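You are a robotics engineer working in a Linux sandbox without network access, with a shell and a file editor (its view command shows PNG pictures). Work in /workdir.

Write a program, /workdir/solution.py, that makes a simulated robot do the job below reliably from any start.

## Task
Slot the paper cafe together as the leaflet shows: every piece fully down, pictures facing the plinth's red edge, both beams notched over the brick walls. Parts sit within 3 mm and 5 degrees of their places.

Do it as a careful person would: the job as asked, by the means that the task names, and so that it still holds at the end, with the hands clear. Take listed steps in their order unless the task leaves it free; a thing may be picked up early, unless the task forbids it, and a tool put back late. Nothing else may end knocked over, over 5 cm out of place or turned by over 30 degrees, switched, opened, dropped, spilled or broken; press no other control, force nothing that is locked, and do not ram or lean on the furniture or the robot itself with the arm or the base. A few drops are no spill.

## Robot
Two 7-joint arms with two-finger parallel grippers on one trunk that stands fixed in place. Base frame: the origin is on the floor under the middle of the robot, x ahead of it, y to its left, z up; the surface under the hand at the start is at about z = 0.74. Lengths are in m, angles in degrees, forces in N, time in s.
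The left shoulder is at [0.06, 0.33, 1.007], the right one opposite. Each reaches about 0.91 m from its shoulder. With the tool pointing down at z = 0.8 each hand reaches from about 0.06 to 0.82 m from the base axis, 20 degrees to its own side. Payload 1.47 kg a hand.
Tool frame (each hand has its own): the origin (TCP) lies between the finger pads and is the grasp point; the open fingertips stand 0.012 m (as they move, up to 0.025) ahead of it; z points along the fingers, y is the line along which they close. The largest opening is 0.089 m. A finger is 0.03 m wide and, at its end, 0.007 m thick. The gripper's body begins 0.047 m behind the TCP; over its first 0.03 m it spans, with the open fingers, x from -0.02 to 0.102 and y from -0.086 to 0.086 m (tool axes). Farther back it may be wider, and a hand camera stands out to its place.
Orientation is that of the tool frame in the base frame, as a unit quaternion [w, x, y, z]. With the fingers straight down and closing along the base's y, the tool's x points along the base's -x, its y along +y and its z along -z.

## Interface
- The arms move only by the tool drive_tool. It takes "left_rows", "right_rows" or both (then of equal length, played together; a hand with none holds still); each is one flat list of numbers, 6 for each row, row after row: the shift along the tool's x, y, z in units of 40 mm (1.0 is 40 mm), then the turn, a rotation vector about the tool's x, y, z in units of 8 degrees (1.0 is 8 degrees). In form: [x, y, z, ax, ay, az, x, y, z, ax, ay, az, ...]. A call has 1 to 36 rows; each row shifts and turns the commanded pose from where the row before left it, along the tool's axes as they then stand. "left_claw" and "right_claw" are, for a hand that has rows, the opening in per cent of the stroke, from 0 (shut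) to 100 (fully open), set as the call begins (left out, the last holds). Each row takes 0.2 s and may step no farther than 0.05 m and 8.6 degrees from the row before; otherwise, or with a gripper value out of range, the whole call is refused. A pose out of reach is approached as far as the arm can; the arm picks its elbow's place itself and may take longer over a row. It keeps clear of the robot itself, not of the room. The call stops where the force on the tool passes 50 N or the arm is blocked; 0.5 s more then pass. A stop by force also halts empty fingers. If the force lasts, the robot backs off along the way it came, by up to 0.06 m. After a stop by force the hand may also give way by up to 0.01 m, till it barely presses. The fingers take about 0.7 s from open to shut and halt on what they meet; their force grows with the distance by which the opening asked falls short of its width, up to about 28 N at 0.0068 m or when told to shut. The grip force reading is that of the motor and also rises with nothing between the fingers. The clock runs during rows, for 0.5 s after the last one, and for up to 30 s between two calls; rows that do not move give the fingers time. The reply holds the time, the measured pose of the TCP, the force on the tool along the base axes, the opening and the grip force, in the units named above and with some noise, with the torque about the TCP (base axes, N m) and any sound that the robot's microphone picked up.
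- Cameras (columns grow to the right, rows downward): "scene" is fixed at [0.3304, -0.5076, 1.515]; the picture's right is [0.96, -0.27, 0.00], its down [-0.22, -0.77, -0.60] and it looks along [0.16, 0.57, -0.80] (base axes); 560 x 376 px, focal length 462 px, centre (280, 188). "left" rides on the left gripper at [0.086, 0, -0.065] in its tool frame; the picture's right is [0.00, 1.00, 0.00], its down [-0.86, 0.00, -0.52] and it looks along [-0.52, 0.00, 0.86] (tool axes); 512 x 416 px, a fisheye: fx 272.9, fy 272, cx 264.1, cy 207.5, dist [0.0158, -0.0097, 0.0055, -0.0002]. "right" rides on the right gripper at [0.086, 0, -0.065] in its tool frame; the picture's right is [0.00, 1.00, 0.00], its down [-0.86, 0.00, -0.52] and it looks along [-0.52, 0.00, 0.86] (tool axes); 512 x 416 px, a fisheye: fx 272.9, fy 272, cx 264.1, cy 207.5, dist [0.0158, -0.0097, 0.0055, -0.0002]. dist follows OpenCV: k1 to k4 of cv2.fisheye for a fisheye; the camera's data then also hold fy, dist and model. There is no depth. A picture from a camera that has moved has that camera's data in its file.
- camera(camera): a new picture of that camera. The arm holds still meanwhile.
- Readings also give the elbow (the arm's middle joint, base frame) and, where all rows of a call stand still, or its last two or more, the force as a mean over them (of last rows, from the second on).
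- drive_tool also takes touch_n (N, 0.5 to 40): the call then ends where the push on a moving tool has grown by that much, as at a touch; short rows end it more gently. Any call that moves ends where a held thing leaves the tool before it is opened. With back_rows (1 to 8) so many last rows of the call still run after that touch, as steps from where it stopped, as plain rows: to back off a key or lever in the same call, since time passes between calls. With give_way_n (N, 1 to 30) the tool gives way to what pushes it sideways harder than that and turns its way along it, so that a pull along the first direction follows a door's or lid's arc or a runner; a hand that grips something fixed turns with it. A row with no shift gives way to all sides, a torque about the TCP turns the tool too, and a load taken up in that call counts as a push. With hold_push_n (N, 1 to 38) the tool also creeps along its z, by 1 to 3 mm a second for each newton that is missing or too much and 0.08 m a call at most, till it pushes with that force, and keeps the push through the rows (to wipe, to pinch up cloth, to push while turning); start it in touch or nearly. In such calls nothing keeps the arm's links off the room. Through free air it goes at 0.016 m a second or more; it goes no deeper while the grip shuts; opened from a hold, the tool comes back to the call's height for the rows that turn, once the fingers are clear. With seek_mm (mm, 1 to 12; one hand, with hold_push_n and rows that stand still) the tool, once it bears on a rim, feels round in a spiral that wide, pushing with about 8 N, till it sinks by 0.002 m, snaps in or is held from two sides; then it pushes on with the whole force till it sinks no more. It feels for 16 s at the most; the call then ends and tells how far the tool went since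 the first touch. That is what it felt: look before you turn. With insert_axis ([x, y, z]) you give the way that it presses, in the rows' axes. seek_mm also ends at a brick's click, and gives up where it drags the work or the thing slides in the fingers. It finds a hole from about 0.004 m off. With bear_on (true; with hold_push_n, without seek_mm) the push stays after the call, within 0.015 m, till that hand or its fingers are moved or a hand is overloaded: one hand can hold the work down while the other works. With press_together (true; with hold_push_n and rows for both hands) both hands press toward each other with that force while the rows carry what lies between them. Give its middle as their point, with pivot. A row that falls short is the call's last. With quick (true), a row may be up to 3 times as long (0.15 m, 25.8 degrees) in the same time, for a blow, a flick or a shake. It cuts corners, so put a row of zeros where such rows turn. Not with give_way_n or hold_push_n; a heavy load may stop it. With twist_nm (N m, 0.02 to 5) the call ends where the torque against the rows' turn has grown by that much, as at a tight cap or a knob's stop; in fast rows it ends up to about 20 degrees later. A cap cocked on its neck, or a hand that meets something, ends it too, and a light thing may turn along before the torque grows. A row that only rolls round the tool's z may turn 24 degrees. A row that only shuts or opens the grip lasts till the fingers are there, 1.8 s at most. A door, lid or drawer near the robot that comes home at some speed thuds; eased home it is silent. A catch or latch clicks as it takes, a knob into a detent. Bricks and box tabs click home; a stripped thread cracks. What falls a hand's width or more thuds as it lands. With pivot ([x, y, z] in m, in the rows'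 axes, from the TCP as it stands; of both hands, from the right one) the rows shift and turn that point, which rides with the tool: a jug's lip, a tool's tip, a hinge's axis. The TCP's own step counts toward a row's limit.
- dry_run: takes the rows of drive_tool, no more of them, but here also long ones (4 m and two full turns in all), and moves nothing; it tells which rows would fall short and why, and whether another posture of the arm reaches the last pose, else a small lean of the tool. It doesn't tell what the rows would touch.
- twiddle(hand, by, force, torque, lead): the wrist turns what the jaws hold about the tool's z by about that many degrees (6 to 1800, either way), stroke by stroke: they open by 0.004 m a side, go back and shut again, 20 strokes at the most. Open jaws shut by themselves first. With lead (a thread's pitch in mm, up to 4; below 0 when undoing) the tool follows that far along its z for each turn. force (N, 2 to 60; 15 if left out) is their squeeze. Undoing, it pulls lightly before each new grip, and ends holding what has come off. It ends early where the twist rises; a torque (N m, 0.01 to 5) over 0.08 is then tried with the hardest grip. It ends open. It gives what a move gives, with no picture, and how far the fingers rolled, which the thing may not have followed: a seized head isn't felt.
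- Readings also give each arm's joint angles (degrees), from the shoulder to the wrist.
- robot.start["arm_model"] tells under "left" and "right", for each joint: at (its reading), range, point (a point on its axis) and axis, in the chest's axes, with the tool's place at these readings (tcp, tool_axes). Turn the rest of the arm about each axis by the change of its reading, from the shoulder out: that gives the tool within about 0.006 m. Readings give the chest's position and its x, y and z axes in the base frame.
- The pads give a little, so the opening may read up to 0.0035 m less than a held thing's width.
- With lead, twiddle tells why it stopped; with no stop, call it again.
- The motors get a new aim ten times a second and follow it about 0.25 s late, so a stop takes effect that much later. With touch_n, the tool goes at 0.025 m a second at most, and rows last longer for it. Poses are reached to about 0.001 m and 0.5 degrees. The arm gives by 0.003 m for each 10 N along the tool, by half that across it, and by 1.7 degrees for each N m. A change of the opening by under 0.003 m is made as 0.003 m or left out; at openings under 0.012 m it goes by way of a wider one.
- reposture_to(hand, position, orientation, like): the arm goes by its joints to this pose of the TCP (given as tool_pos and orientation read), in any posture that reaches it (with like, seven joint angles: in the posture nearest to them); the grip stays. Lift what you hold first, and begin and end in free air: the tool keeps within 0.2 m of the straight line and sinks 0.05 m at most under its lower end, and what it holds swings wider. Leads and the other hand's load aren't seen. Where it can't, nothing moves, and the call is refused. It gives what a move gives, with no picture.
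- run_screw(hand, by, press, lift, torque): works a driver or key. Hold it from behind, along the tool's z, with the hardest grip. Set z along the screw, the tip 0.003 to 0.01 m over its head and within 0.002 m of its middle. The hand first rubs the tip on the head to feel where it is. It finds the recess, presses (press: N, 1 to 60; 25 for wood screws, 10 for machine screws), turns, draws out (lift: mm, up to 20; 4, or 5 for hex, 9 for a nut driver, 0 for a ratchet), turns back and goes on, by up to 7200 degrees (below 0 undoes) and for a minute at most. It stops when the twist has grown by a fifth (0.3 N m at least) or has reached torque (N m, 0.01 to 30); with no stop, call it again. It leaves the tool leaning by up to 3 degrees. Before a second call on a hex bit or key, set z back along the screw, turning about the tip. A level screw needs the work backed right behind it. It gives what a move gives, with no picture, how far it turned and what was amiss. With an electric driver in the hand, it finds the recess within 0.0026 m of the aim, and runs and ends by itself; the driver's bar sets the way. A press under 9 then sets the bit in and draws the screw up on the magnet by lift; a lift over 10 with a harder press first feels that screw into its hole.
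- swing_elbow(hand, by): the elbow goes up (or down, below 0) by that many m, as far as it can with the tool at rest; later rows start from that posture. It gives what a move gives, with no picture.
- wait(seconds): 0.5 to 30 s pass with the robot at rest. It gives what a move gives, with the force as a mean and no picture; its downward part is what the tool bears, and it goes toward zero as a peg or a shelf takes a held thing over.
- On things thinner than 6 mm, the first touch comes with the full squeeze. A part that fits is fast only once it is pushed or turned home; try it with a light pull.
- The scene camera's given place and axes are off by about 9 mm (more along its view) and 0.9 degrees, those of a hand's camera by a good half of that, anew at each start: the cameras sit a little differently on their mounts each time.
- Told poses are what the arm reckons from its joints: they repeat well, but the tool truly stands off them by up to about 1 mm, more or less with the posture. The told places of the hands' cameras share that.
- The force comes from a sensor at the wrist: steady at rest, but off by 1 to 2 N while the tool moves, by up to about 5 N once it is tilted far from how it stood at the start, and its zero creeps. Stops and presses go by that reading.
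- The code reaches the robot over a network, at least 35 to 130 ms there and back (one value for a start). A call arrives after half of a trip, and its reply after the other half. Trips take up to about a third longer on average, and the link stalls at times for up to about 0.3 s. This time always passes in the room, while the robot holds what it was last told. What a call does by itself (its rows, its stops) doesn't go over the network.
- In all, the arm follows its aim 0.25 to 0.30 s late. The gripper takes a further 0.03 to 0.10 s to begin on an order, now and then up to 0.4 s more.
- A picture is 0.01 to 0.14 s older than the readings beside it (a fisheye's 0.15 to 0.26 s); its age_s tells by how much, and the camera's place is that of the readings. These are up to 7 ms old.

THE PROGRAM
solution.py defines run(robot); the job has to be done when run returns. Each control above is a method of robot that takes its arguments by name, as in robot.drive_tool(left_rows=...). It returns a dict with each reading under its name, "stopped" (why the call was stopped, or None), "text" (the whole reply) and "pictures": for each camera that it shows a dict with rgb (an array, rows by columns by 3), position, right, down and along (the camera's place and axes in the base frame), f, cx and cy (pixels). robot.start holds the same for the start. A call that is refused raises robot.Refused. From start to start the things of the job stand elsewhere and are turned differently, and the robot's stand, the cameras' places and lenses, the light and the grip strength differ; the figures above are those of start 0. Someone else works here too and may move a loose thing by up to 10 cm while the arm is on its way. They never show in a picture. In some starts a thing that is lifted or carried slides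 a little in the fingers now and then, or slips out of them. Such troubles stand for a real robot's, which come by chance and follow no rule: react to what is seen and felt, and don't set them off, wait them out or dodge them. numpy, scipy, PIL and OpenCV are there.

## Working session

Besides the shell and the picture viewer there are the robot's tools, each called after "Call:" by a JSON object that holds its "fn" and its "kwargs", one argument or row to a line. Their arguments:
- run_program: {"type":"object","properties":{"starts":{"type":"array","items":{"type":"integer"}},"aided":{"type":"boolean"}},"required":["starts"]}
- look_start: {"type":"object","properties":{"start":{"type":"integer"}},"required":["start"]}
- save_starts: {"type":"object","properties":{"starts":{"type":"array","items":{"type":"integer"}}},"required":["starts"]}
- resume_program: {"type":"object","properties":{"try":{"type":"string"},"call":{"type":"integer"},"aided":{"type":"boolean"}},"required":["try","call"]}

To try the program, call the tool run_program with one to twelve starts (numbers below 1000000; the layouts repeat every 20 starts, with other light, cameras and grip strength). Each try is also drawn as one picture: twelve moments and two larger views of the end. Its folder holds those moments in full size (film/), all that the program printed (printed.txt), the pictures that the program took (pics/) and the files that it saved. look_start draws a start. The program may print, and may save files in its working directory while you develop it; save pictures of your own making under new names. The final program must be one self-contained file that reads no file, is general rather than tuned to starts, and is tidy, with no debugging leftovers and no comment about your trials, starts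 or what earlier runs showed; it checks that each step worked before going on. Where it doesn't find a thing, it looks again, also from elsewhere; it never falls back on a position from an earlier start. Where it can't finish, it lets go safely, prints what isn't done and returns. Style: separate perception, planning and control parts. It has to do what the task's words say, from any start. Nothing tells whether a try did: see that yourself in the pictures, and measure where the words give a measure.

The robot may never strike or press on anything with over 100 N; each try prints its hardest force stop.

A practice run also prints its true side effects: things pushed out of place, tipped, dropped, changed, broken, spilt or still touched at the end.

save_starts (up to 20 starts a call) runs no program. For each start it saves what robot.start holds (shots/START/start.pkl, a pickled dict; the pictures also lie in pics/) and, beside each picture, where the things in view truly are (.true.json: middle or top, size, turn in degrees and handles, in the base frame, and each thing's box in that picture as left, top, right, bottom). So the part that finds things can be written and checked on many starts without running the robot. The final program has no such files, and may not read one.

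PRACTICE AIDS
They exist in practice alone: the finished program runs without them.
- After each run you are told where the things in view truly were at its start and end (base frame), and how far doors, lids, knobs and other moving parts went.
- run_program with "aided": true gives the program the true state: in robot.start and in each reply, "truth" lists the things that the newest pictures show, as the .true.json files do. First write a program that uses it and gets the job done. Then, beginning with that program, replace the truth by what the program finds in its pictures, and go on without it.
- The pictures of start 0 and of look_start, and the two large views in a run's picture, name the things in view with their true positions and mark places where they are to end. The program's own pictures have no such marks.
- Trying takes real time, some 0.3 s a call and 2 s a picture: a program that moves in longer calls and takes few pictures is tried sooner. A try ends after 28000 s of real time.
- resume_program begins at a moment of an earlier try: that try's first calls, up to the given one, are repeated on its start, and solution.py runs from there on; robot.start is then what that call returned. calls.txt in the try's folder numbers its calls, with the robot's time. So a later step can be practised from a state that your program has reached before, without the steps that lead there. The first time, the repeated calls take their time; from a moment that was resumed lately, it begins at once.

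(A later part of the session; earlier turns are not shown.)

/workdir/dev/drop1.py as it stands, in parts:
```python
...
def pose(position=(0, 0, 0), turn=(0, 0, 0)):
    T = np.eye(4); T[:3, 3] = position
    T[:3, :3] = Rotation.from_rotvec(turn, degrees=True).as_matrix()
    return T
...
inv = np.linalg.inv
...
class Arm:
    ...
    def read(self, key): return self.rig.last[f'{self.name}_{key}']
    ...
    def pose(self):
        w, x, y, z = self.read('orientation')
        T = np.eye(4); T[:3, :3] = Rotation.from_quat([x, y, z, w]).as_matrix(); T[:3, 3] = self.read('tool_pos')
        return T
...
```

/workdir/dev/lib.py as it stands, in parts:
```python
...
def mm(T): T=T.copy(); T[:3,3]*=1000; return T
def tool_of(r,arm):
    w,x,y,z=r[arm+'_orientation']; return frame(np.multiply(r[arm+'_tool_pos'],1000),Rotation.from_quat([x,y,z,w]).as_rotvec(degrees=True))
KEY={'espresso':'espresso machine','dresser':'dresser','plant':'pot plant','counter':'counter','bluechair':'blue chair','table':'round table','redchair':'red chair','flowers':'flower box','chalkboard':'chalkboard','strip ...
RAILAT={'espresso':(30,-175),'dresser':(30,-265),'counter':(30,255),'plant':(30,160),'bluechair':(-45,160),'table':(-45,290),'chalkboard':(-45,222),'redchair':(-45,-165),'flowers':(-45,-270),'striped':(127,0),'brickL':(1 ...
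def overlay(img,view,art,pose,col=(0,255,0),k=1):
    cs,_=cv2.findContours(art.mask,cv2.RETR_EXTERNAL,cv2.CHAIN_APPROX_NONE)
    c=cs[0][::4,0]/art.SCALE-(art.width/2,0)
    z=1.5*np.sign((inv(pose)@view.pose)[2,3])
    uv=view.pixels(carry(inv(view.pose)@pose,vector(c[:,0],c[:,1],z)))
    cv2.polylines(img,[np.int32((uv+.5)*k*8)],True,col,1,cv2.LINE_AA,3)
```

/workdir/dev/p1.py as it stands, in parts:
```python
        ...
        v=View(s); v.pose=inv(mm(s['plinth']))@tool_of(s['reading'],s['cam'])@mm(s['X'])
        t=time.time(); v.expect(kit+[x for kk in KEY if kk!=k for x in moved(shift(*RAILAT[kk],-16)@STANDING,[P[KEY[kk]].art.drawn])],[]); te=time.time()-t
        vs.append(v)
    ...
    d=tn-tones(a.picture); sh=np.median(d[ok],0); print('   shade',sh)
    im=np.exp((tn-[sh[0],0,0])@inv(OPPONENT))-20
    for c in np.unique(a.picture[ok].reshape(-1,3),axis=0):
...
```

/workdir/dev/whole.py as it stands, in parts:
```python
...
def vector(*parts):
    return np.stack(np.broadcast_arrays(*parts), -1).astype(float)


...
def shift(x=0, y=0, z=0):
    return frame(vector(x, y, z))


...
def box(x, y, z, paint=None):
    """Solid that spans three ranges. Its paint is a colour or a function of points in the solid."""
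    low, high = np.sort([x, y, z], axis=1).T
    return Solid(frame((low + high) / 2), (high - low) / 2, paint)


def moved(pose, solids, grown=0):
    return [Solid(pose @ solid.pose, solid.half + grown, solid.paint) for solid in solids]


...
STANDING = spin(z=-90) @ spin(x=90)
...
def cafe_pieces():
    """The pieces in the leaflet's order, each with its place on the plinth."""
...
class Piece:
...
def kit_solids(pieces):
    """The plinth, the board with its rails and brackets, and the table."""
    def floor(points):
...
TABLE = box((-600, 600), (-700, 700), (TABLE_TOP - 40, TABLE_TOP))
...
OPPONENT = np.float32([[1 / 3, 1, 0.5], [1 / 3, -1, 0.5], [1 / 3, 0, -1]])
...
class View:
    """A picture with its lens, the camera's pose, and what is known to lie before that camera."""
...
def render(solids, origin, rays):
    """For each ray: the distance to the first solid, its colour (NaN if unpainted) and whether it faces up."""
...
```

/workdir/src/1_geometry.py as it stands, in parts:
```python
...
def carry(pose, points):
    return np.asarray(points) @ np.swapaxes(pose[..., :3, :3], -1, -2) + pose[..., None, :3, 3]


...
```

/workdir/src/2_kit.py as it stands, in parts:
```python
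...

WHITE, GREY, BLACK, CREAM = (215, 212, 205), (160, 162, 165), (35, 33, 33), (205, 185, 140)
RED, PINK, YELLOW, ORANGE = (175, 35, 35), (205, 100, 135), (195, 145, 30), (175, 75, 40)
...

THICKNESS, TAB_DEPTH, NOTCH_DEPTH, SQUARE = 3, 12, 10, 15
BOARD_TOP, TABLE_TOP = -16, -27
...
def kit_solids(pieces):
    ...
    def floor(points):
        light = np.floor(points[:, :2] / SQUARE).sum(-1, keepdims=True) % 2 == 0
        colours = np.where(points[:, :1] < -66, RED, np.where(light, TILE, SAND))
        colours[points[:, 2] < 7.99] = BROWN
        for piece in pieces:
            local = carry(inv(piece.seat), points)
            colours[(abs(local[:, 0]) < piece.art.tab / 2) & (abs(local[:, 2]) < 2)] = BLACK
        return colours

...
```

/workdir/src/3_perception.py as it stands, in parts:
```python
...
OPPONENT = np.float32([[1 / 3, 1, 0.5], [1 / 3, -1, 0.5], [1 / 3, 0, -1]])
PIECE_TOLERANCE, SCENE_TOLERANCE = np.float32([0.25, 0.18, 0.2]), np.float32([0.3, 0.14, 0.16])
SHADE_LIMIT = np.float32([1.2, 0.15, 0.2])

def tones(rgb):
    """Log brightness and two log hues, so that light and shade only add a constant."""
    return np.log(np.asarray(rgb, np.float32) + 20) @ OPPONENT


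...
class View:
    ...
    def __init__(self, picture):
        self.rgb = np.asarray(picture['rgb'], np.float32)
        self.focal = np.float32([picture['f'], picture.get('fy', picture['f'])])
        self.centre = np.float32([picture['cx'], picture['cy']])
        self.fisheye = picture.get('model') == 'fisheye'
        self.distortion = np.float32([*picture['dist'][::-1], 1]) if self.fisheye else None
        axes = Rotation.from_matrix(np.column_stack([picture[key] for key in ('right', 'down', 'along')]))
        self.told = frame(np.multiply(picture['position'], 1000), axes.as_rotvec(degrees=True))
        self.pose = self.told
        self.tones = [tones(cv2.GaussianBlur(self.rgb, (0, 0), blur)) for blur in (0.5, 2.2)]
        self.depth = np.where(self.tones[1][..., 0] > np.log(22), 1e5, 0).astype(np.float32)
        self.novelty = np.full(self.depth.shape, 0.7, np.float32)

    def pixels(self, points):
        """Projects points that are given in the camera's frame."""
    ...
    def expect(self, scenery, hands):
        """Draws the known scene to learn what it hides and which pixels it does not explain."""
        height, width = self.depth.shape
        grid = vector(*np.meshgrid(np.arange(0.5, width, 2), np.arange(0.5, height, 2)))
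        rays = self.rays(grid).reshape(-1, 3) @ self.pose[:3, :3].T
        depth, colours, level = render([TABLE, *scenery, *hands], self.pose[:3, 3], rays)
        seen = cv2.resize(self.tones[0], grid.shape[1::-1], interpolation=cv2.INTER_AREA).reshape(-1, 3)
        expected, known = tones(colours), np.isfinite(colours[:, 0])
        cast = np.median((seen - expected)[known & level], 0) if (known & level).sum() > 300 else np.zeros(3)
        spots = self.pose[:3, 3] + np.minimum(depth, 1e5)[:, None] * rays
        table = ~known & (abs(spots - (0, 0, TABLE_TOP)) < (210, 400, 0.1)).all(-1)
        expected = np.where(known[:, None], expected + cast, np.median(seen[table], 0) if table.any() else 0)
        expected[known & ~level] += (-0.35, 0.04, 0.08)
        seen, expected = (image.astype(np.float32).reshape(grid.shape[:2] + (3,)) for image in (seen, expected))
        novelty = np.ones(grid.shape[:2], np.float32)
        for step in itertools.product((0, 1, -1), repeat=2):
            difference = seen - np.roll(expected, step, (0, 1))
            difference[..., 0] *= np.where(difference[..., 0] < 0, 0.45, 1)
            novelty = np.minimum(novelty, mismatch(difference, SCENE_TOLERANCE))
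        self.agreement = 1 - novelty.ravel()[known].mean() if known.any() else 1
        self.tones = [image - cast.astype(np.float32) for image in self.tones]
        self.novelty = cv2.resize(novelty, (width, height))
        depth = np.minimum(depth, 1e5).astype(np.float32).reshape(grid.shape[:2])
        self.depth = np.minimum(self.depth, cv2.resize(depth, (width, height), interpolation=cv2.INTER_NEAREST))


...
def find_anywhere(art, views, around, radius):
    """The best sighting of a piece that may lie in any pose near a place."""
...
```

View /workdir/view/a1.png

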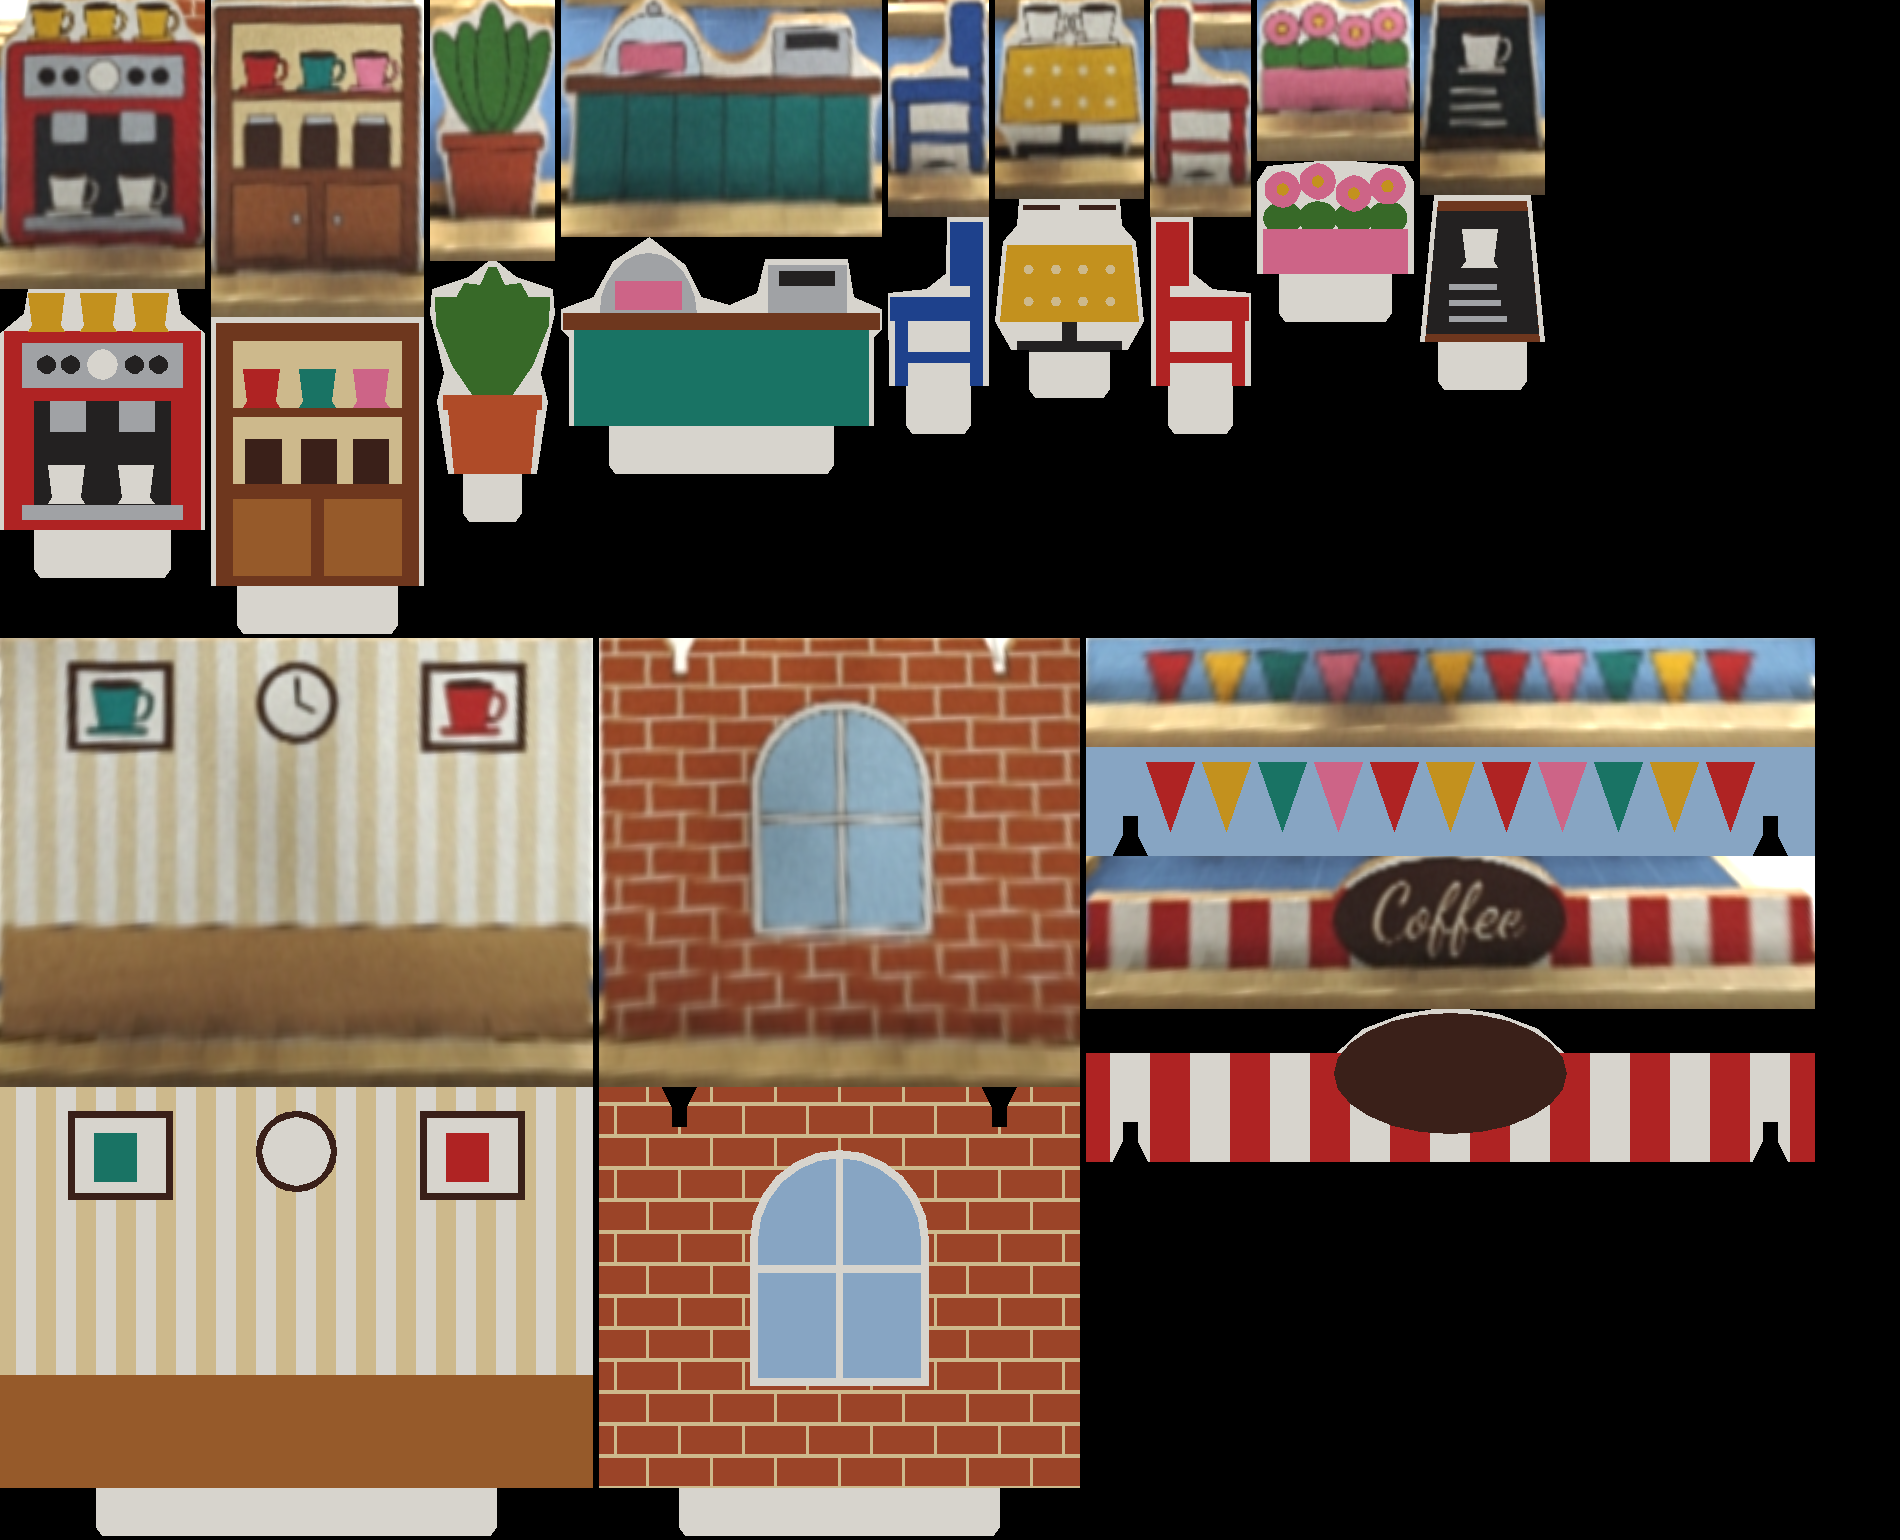

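```bash
cd /workdir; cat > src/4_planning.py <<'E'


# ---------------------------------------------------------------------------------------------
# Planning: the robot's shape and reach, paths, viewpoints and grasps
# ---------------------------------------------------------------------------------------------

FULL_GAP, PAD = 89, 16


def fingertip(gap):
    """How far the fingertips stand ahead of the tool's origin: they swing back as they open."""
    return 24.5 - 13 * ((gap / 2 + 5) ** 2 - 25) / 2425


def finger_solids(gap, shut_to=None):
    """Both fingers with their links, including the room they sweep when they shut to a smaller gap."""
    tip, outer, inner = fingertip(gap), gap / 2, (gap if shut_to is None else shut_to) / 2
    return [box((-PAD, PAD), (side * inner, side * (outer + thick)), (tip - back, tip - front))
            for side in (1, -1) for thick, front, back in ((7, 0, 12), (12, 12, 43), (30, 43, 56), (47, 56, 85))]


PALM = [box((-36, 40), (-52, 52), (-155, -47)), box((-58, -30), (-21, 21), (-122, -80)),
        box((74, 114), (-21, 21), (-100, -60)), box((38, 95), (-10, 10), (-132, -88)),
        box((-48, 48), (-48, 48), (-290, -155))]


def hand_solids(gap):
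    return finger_solids(gap) + PALM
E
cat > dev/p2.py <<'E'
from lib import *
import whole, json
P={p.name:p for p in cafe_pieces()}; kit=kit_solids(P.values())
allp=[x for kk in KEY for x in moved(shift(*RAILAT[kk],-16)@STANDING,[P[KEY[kk]].art.drawn])]
rows=[]; pid=0
def add(v,hands):
    global pid
    h,w=v.depth.shape; grid=vector(*np.meshgrid(np.arange(w),np.arange(h)))
    rays=v.rays(grid).reshape(-1,3)@v.pose[:3,:3].T
    d,c,l=render([TABLE,*kit,*allp,*hands],v.pose[:3,3],rays)
    c=np.nan_to_num(c).astype(int); code=((c@[65536,256,1])*2+l).reshape(h,w)
    sp=v.pose[:3,3]+np.minimum(d,1e4)[:,None]*rays
    cell=(np.floor((sp[:,0]+7)/40)*100+np.floor(sp[:,1]/111)).reshape(h,w)
    f=code.astype(np.float64); flat=(cv2.erode(f,np.ones((5,5)))==cv2.dilate(f,np.ones((5,5))))&(code>1)&(v.depth>0)&(d.reshape(h,w)<330)
    for ce in np.unique(cell[flat]):
        m=flat&(cell==ce)
        for k in np.unique(code[m]):
            mk=m&(code==k)
            if mk.sum()>12: rows.append([pid,ce,k%2,k//2,mk.sum(),*np.median(v.rgb[mk],0)])
    pid+=1
for f in ('009_start10','012_start9','012_start14'):
    S=pickle.load(open(f'runs/{f}/shots.pkl','rb'))
    cal={}
    for s in S:
        if 'X' in s: cal.setdefault(s['cam'],(mm(s['X']),mm(s['plinth'])))
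    for s in S:
        if s['tag']=='cal' or s['tag'].endswith('_rail'):
            X,K=cal[s['cam']]; v=View(s); T=inv(K)@tool_of(s['reading'],s['cam']); v.pose=T@X
            add(v,moved(T,hand_solids(s['reading'][s['cam']+'_finger_gap']*1000),3))
    print(f,pid)
pickle.dump(np.array(rows),open('view/pal.pkl','wb'))
E
python3 dev/p2.py; cat > dev/p3.py <<'E'
from lib import *
import whole
from scipy.sparse import lil_matrix
R=pickle.load(open('view/pal.pkl','rb')); print(R.shape)
names={int(np.dot(v,[65536,256,1])):k for k,v in vars(whole).items() if k.isupper() and isinstance(v,tuple) and len(v)==3 and isinstance(v[0],int)}
pid=R[:,0].astype(int); cols,ci=np.unique(R[:,3],return_inverse=True)
sur,si=np.unique(R[:,:3],axis=0,return_inverse=True); si=si.ravel()
for eps in (20,50,90,150):
    t=np.log(R[:,5:8]+eps)@OPPONENT
    pal=np.array([np.median(t[ci==i],0) for i in range(len(cols))]); cast=np.zeros((pid.max()+1,3)); sh=np.zeros(len(sur)); dirn=np.array([1.,0,0])
    for it in range(30):
        r=t-pal[ci]-cast[pid]; sh=np.array([np.median(r[si==i,0]) for i in range(len(sur))])
        lv=sur[:,2]==1
        for p in range(len(cast)):
            m=(sur[:,0]==p)&lv
            if m.any(): k=np.median(sh[m]); sh[sur[:,0]==p]-=k; cast[p,0]+=k
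        r=t-pal[ci]-cast[pid]; dirn[1:]=sh[si]@r[:,1:]/(sh[si]@sh[si])
        r=t-pal[ci]-sh[si,None]*dirn; cast[:,1:]=np.array([np.median(r[pid==p,1:],0) for p in range(len(cast))]); cast-=np.median(cast,0)
        r=t-cast[pid]-sh[si,None]*dirn; pal=np.array([np.median(r[ci==i],0) for i in range(len(cols))])
    r=t-cast[pid]-sh[si,None]*dirn-pal[ci]
    print('eps',eps,'dir',dirn,'res/spread',np.percentile(abs(r),80,axis=0)/pal.std(0),'res',np.percentile(abs(r),80,axis=0)*100,'cast',cast.std(0),'shade lv/side',np.percentile(sh[lv],[5,50,95]),np.percentile(sh[~lv],[5,50,95]))
    if eps in(50,90):
        print({names[int(c)]:tuple(int(x) for x in (np.exp(pal[i]@inv(OPPONENT))-eps).round()) for i,c in enumerate(cols)})
        print({names[int(c)]:(int((ci==i).sum()),*(np.percentile(abs(r[ci==i]),80,axis=0)*100).round().astype(int).tolist()) for i,c in enumerate(cols)})
E
python3 dev/p3.py
```

```text
009_start10 44
012_start9 60
012_start14 76
(5708, 8)
eps 20 dir [ 1.   -0.09 -0.05] res/spread [0.31 0.07 0.14] res [14.58  2.85  5.6 ] cast [0.08 0.02 0.02] shade lv/side [-0.25  0.    0.2 ] [-0.87 -0.4   0.01]
eps 50 dir [ 1.   -0.05  0.01] res/spread [0.33 0.08 0.14] res [10.93  2.35  3.91] cast [0.06 0.02 0.02] shade lv/side [-0.19  0.    0.15] [-0.61 -0.3   0.01]
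{'TEAL': (35, 89, 81), 'BLUE': (44, 67, 112), 'BLACK': (17, 11, 8), 'GREEN': (61, 104, 46), 'UMBER': (62, 44, 35), 'MAT': (51, 67, 84), 'BROWN': (33, 22, 15), 'SKY': (102, 121, 127), 'TAN': (116, 87, 48), 'BRICK': (108, 52, 25), 'GREY': (146, 146, 141), 'SAND': (152, 126, 84), 'RED': (159, 44, 38), 'ORANGE': (127, 59, 37), 'KRAFT': (118, 97, 65), 'YELLOW': (172, 135, 41), 'PINK': (165, 96, 104), 'CREAM': (163, 147, 111), 'TILE': (198, 184, 154), 'WHITE': (173, 165, 146)}
{'TEAL': (90, 5, 13, 7), 'BLUE': (14, 2, 2, 3), 'BLACK': (205, 31, 8, 10), 'GREEN': (32, 3, 3, 3), 'UMBER': (31, 6, 3, 4), 'MAT': (1981, 11, 2, 2), 'BROWN': (134, 34, 6, 5), 'SKY': (107, 3, 3, 3), 'TAN': (119, 8, 2, 2), 'BRICK': (77, 3, 7, 9), 'GREY': (31, 3, 1, 1), 'SAND': (514, 2, 1, 3), 'RED': (220, 6, 11, 7), 'ORANGE': (25, 1, 2, 4), 'KRAFT': (1292, 16, 3, 6), 'YELLOW': (43, 2, 2, 5), 'PINK': (52, 8, 3, 4), 'CREAM': (74, 3, 1, 1), 'TILE': (504, 2, 1, 1), 'WHITE': (163, 3, 1, 2)}
eps 90 dir [ 1.   -0.02  0.06] res/spread [0.35 0.1  0.16] res [8.34 2.05 3.16] cast [0.04 0.02 0.01] shade lv/side [-0.15  0.    0.12] [-0.44 -0.22  0.01]
{'TEAL': (37, 85, 77), 'BLUE': (48, 69, 108), 'BLACK': (19, 13, 10), 'GREEN': (63, 101, 47), 'UMBER': (62, 46, 37), 'MAT': (51, 67, 84), 'BROWN': (33, 23, 15), 'SKY': (102, 120, 126), 'TAN': (112, 84, 47), 'BRICK': (107, 52, 25), 'GREY': (142, 141, 134), 'SAND': (151, 125, 84), 'RED': (156, 45, 39), 'ORANGE': (124, 60, 38), 'KRAFT': (118, 97, 66), 'YELLOW': (167, 131, 44), 'PINK': (160, 95, 101), 'CREAM': (157, 141, 106), 'TILE': (197, 182, 153), 'WHITE': (166, 158, 140)}
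{'TEAL': (90, 4, 11, 6), 'BLUE': (14, 2, 1, 3), 'BLACK': (205, 20, 4, 6), 'GREEN': (32, 3, 3, 2), 'UMBER': (31, 5, 2, 3), 'MAT': (1981, 8, 2, 2), 'BROWN': (134, 24, 4, 4), 'SKY': (107, 2, 1, 2), 'TAN': (119, 5, 1, 2), 'BRICK': (77, 2, 5, 5), 'GREY': (31, 2, 1, 1), 'SAND': (514, 1, 1, 2), 'RED': (220, 5, 11, 6), 'ORANGE': (25, 0, 2, 3), 'KRAFT': (1292, 12, 2, 5), 'YELLOW': (43, 1, 1, 4), 'PINK': (52, 6, 2, 3), 'CREAM': (74, 2, 1, 1), 'TILE': (504, 1, 1, 1), 'WHITE': (163, 2, 1, 2)}
eps 150 dir [ 1.  -0.   0.1] res/spread [0.37 0.12 0.18] res [6.2  1.73 2.58] cast [0.03 0.01 0.01] shade lv/side [-0.11  0.    0.09] [-0.32 -0.16  0.01]
```

```bash
cd /workdir; python3 - <<'E'
import re
s=open('src/2_kit.py').read()
a=s.index('WHITE, GREY'); b=s.index('THICKNESS, TAB')
s=s[:a]+'''WHITE, GREY, BLACK, CREAM = (185, 178, 162), (146, 146, 141), (33, 31, 29), (172, 155, 116)
RED, PINK, YELLOW, ORANGE = (145, 42, 36), (172, 98, 108), (172, 135, 41), (135, 62, 38)
GREEN, TEAL, BLUE, SKY = (61, 104, 46), (35, 92, 84), (44, 67, 112), (122, 146, 158)
BROWN, TAN, UMBER, BRICK = (92, 55, 38), (118, 82, 46), (56, 40, 32), (140, 68, 36)
KRAFT, MAT, TILE, SAND = (160, 132, 90), (51, 67, 84), (198, 184, 154), (152, 126, 84)

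'''+s[b:]
s=s.replace("colours[points[:, 2] < 7.99] = BROWN","colours[points[:, 2] < 7.99] = UMBER")
open('src/2_kit.py','w').write(s)
s=open('src/3_perception.py').read()
s=s.replace("np.float32([0.25, 0.18, 0.2]), np.float32([0.3, 0.14, 0.16])","np.float32([0.22, 0.15, 0.15]), np.float32([0.25, 0.1, 0.12])")
s=s.replace("np.float32([1.2, 0.15, 0.2])","np.float32([1, 0.08, 0.1])").replace("np.float32) + 20)","np.float32) + 40)").replace("np.log(22)","np.log(42)").replace("(-0.35, 0.04, 0.08)","(-0.35, 0.04, 0.03)")
open('src/3_perception.py','w').write(s)
s=open('dev/p1.py').read().replace("inv(OPPONENT))-20","inv(OPPONENT))-40")
s=s.replace("v.expect(kit+[x for kk in KEY if kk!=k for x in moved(shift(*RAILAT[kk],-16)@STANDING,[P[KEY[kk]].art.drawn])],[])","v.expect(kit+[x for kk in KEY if kk!=k for x in moved(shift(*RAILAT[kk],-16)@STANDING,[P[KEY[kk]].art.drawn])],moved(v.pose@inv(mm(s['X'])),hand_solids(s['reading'][s['cam']+'_finger_gap']*1000),2))")
open('dev/p1.py','w').write(s)
E
python3 dev/p1.py
cat > dev/p4.py <<'E'
from lib import *
P={p.name:p for p in cafe_pieces()}; kit=kit_solids(P.values())
def truth_pose(t,K): return carry(inv(K),[np.multiply(t['centre'],1000)])[0]
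out=[]
for f in sys.argv[1:]:
  S=pickle.load(open(f'runs/{f}/shots.pkl','rb'))
  for k,n in KEY.items(): P[n].pose=shift(*RAILAT[k],-16)@STANDING
  order='espresso dresser plant counter bluechair table redchair flowers chalkboard brickL brickR striped bunting awning'.split()
  for k in order:
    ss=[s for s in S if s['tag']==k+'_drop']; p=P[KEY[k]]
    if not ss: p.pose=p.seat; continue
    p.pose=None; vs=[]
    for s in ss:
        v=View(s); T=inv(mm(s['plinth']))@tool_of(s['reading'],s['cam']); v.pose=T@mm(s['X'])
        v.expect(kit+[x for q in P.values() if q.pose is not None for x in moved(q.pose,[q.art.drawn])],moved(T,hand_solids(89),2)); vs.append(v)
    at=(inv(mm(s['plinth']))@mm(s['at']))[:3,3]
    t=time.time(); r=find_anywhere(p.art,vs,at,110); p.pose=r.pose
    c=(r.pose@p.art.centre)[:3,3]
    tr=min([t for s in ss for t in s['truth'] if KEY[k].split(' ',1)[-1] in t['name']],key=lambda t:norm(truth_pose(t,mm(s['plinth']))-c))
    print(f,k,'gain %.2f match %.2f'%(r.gain,r.match),'err',c-truth_pose(tr,mm(s['plinth'])),'tilt',tr['tilt'],round(np.degrees(np.arccos(r.pose[2,1]))),'agree',np.round([v.agreement for v in vs],2),'%.1fs'%(time.time()-t))
    row=[]
    for v in vs[::2]:
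        uv=v.pixels(carry(inv(v.pose),[truth_pose(tr,mm(s['plinth']))]))[0]
        for im in (v.rgb.astype(np.uint8).copy(),np.dstack([(v.novelty*255).astype(np.uint8)]*3)):
            overlay(im,v,p.art,r.pose); row.append(cv2.getRectSubPix(im,(220,200),tuple(map(float,uv)))[::-1,::-1])
    out.append(np.hstack(row))
if len(out)%2: out.append(out[0]*0)
cv2.imwrite('view/a2.png',np.vstack([np.hstack(out[i:i+2]) for i in range(0,len(out),2)])[...,::-1])
E
python3 dev/p4.py 012_start14 012_start9
```

```text
build 0.16585111618041992
espresso [-0.72 -0.49 -0.96 -0.02 -0.07 -0.13] 1.18 0.42 0.59 0.07 0.1
   shade [-0.23 -0.01 -0.01]
dresser [-1.   -0.44 -0.39 -0.74  0.23 -0.06] 1.52 0.5 0.56 0.07 0.09
   shade [-0.23  0.01 -0.01]
plant [-0.68 -1.05 -1.89  1.43  0.5  -0.14] 1.45 0.54 0.65 0.08 0.11
   shade [-0.38  0.04 -0.07]
counter [-0.26 -0.19 -0.19 -0.19  0.2   0.09] 1.16 0.49 0.59 0.07 0.1
   shade [-0.35  0.1   0.06]
bluechair [-0.85  0.33  0.61 -0.02 -0.85 -0.21] 1.18 0.4 0.68 0.08 0.1
   shade [-0.46  0.04  0.05]
table [-0.29 -1.75 -1.36 -1.32 -0.29  0.22] 1.57 0.57 0.61 0.07 0.1
   shade [-0.35  0.02  0.  ]
redchair [-1.16  1.46  0.28  1.09 -0.55 -0.14] 1.16 0.41 0.65 0.07 0.1
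   shade [-0.3  -0.06 -0.08]
flowers [-1.09 -1.05 -0.63 -0.72  0.32 -0.39] 1.45 0.58 0.61 0.07 0.1
   shade [-0.35  0.02  0.01]
chalkboard [-0.24 -0.38  0.19 -1.05 -0.14  0.15] 1.49 0.52 0.65 0.08 0.1
   shade [-0.26 -0.01  0.01]
striped [-0.55 -0.5   0.14 -0.37  0.09 -0.07] 0.34 0.19 0.67 0.06 0.1
   shade [-0.03 -0.01 -0.03]
brickL [-0.24 -1.79 -0.17 -1.13 -0.2   0.22] 0.82 0.48 0.67 0.06 0.11
   shade [-0.19 -0.   -0.02]
brickR [-1.48 -1.75  0.03 -1.25  0.55 -0.52] 0.76 0.45 0.62 0.06 0.1
   shade [-0.09 -0.02 -0.05]
bunting [-0.18 -0.13 -0.93  2.8  -0.    0.05] 0.49 0.32 0.6 0.06 0.1
   shade [-0.49 -0.01 -0.03]
awning [-1.11  0.39 -0.34  1.76 -0.   -0.34] 0.68 0.44 0.56 0.06 0.11
   shade [-0.3  -0.01 -0.01]
(33, 31, 29) [('espresso', [46, 44, 43]), ('counter', [54, 51, 48]), ('table', [44, 39, 35]), ('chalkboard', [33, 33, 30])]
(145, 42, 36) [('espresso', [130, 45, 42]), ('dresser', [140, 44, 41]), ('redchair', [134, 47, 45]), ('striped', [149, 44, 40]), ('bunting', [148, 52, 48]), ('awning', [137, 42, 38])]
(146, 146, 141) [('espresso', [138, 137, 132]), ('counter', [160, 159, 152])]
(172, 135, 41) [('espresso', [168, 129, 43]), ('table', [175, 133, 44]), ('bunting', [186, 139, 48])]
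(185, 178, 162) [('espresso', [165, 159, 144]), ('dresser', [178, 166, 147]), ('plant', [184, 174, 156]), ('counter', [187, 176, 157]), ('bluechair', [174, 166, 148]), ('table', [169, 160, 140]), ('redchair', [167, 160, 142]), ('flowers', [181, 174, 166]), ('chalkboard', [155, 147, 130]), ('striped', [178, 172, 157]), ('brickL', [163, 157, 141]), ('brickR', [159, 154, 142]), ('awning', [180, 167, 147])]
(35, 92, 84) [('dresser', [41, 98, 89]), ('counter', [42, 84, 76]), ('striped', [35, 96, 88]), ('bunting', [48, 95, 86])]
(56, 40, 32) [('dresser', [60, 43, 36]), ('striped', [64, 49, 36]), ('awning', [57, 41, 34])]
(92, 55, 38) [('dresser', [98, 59, 41]), ('counter', [94, 61, 46]), ('chalkboard', [75, 48, 35])]
(118, 82, 46) [('dresser', [114, 70, 45]), ('striped', [117, 87, 53])]
(172, 98, 108) [('dresser', [186, 108, 121]), ('counter', [172, 94, 104]), ('flowers', [171, 95, 105]), ('bunting', [169, 91, 96])]
(172, 155, 116) [('dresser', [177, 156, 112]), ('striped', [167, 153, 120])]
(61, 104, 46) [('plant', [62, 97, 49]), ('flowers', [64, 102, 52])]
(135, 62, 38) [('plant', [128, 62, 44])]
(44, 67, 112) [('bluechair', [54, 72, 110])]
(122, 146, 158) [('brickL', [129, 149, 152]), ('brickR', [124, 147, 154]), ('bunting', [118, 143, 160])]
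(140, 68, 36) [('brickL', [139, 69, 37]), ('brickR', [136, 70, 40])]
012_start14 dresser gain 1.51 match 0.73 err [-12.32  -0.93  -3.47] tilt 90 85 agree [0.67 0.66 0.64 0.65] 1.5s
012_start14 plant gain 1.29 match 0.55 err [-1.23  0.45 -2.13] tilt 77 76 agree [0.7  0.7  0.71 0.67] 1.5s
012_start14 brickR gain 1.06 match 0.47 err [ 0.67 -0.09 -1.15] tilt 90 90 agree [0.59 0.56 0.52 0.58] 1.9s
012_start14 striped gain 0.80 match 0.37 err [ 0.3  -0.22 -1.57] tilt 113 113 agree [0.59 0.56 0.56 0.54] 1.8s
012_start14 bunting gain 0.64 match 0.28 err [-0.85  1.44 -2.12] tilt 40 40 agree [0.6  0.61 0.59 0.62] 1.7s
012_start14 awning gain 1.33 match 0.69 err [ 1.44 -1.08 -2.21] tilt 119 120 agree [0.55 0.48 0.5  0.55] 1.8s
012_start9 espresso gain 0.61 match 0.28 err [ 1.13 -1.45 -1.13] tilt 109 110 agree [0.7  0.7  0.66 0.68] 1.6s
012_start9 dresser gain 0.20 match 0.18 err [130.74  41.45  69.6 ] tilt 90 99 agree [0.7  0.68 0.66 0.66] 1.6s
012_start9 counter gain 0.54 match 0.35 err [111.49 -41.96  46.51] tilt 17 171 agree [0.67 0.68 0.67 0.67] 1.6s
012_start9 table gain 0.85 match 0.44 err [  80.12 -115.05  109.09] tilt 0 76 agree [0.66 0.66 0.65 0.67] 1.6s
012_start9 redchair gain 0.54 match 0.23 err [  7.18  21.9  -10.31] tilt 90 72 agree [0.63 0.64 0.63 0.61] 1.6s
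012_start9 flowers gain 1.07 match 0.44 err [74.35  7.54  2.95] tilt 124 90 agree [0.65 0.62 0.63 0.65] 1.7s
012_start9 chalkboard gain 0.57 match 0.13 err [-87.34 -84.25 109.18] tilt 1 128 agree [0.61 0.64 0.62 0.59] 1.7s
012_start9 striped gain 0.51 match 0.23 err [  6.59 -10.27  17.02] tilt 78 80 agree [0.53 0.53 0.56 0.53] 1.9s
012_start9 bunting gain 0.22 match 0.30 err [196.26 187.4    8.87] tilt 0 95 agree [0.56 0.47 0.52 0.61] 2.0s
012_start9 awning gain 1.62 match 0.77 err [ 0.81 -0.56 -2.46] tilt 89 91 agree [0.52 0.46 0.48 0.51] 1.9s
```

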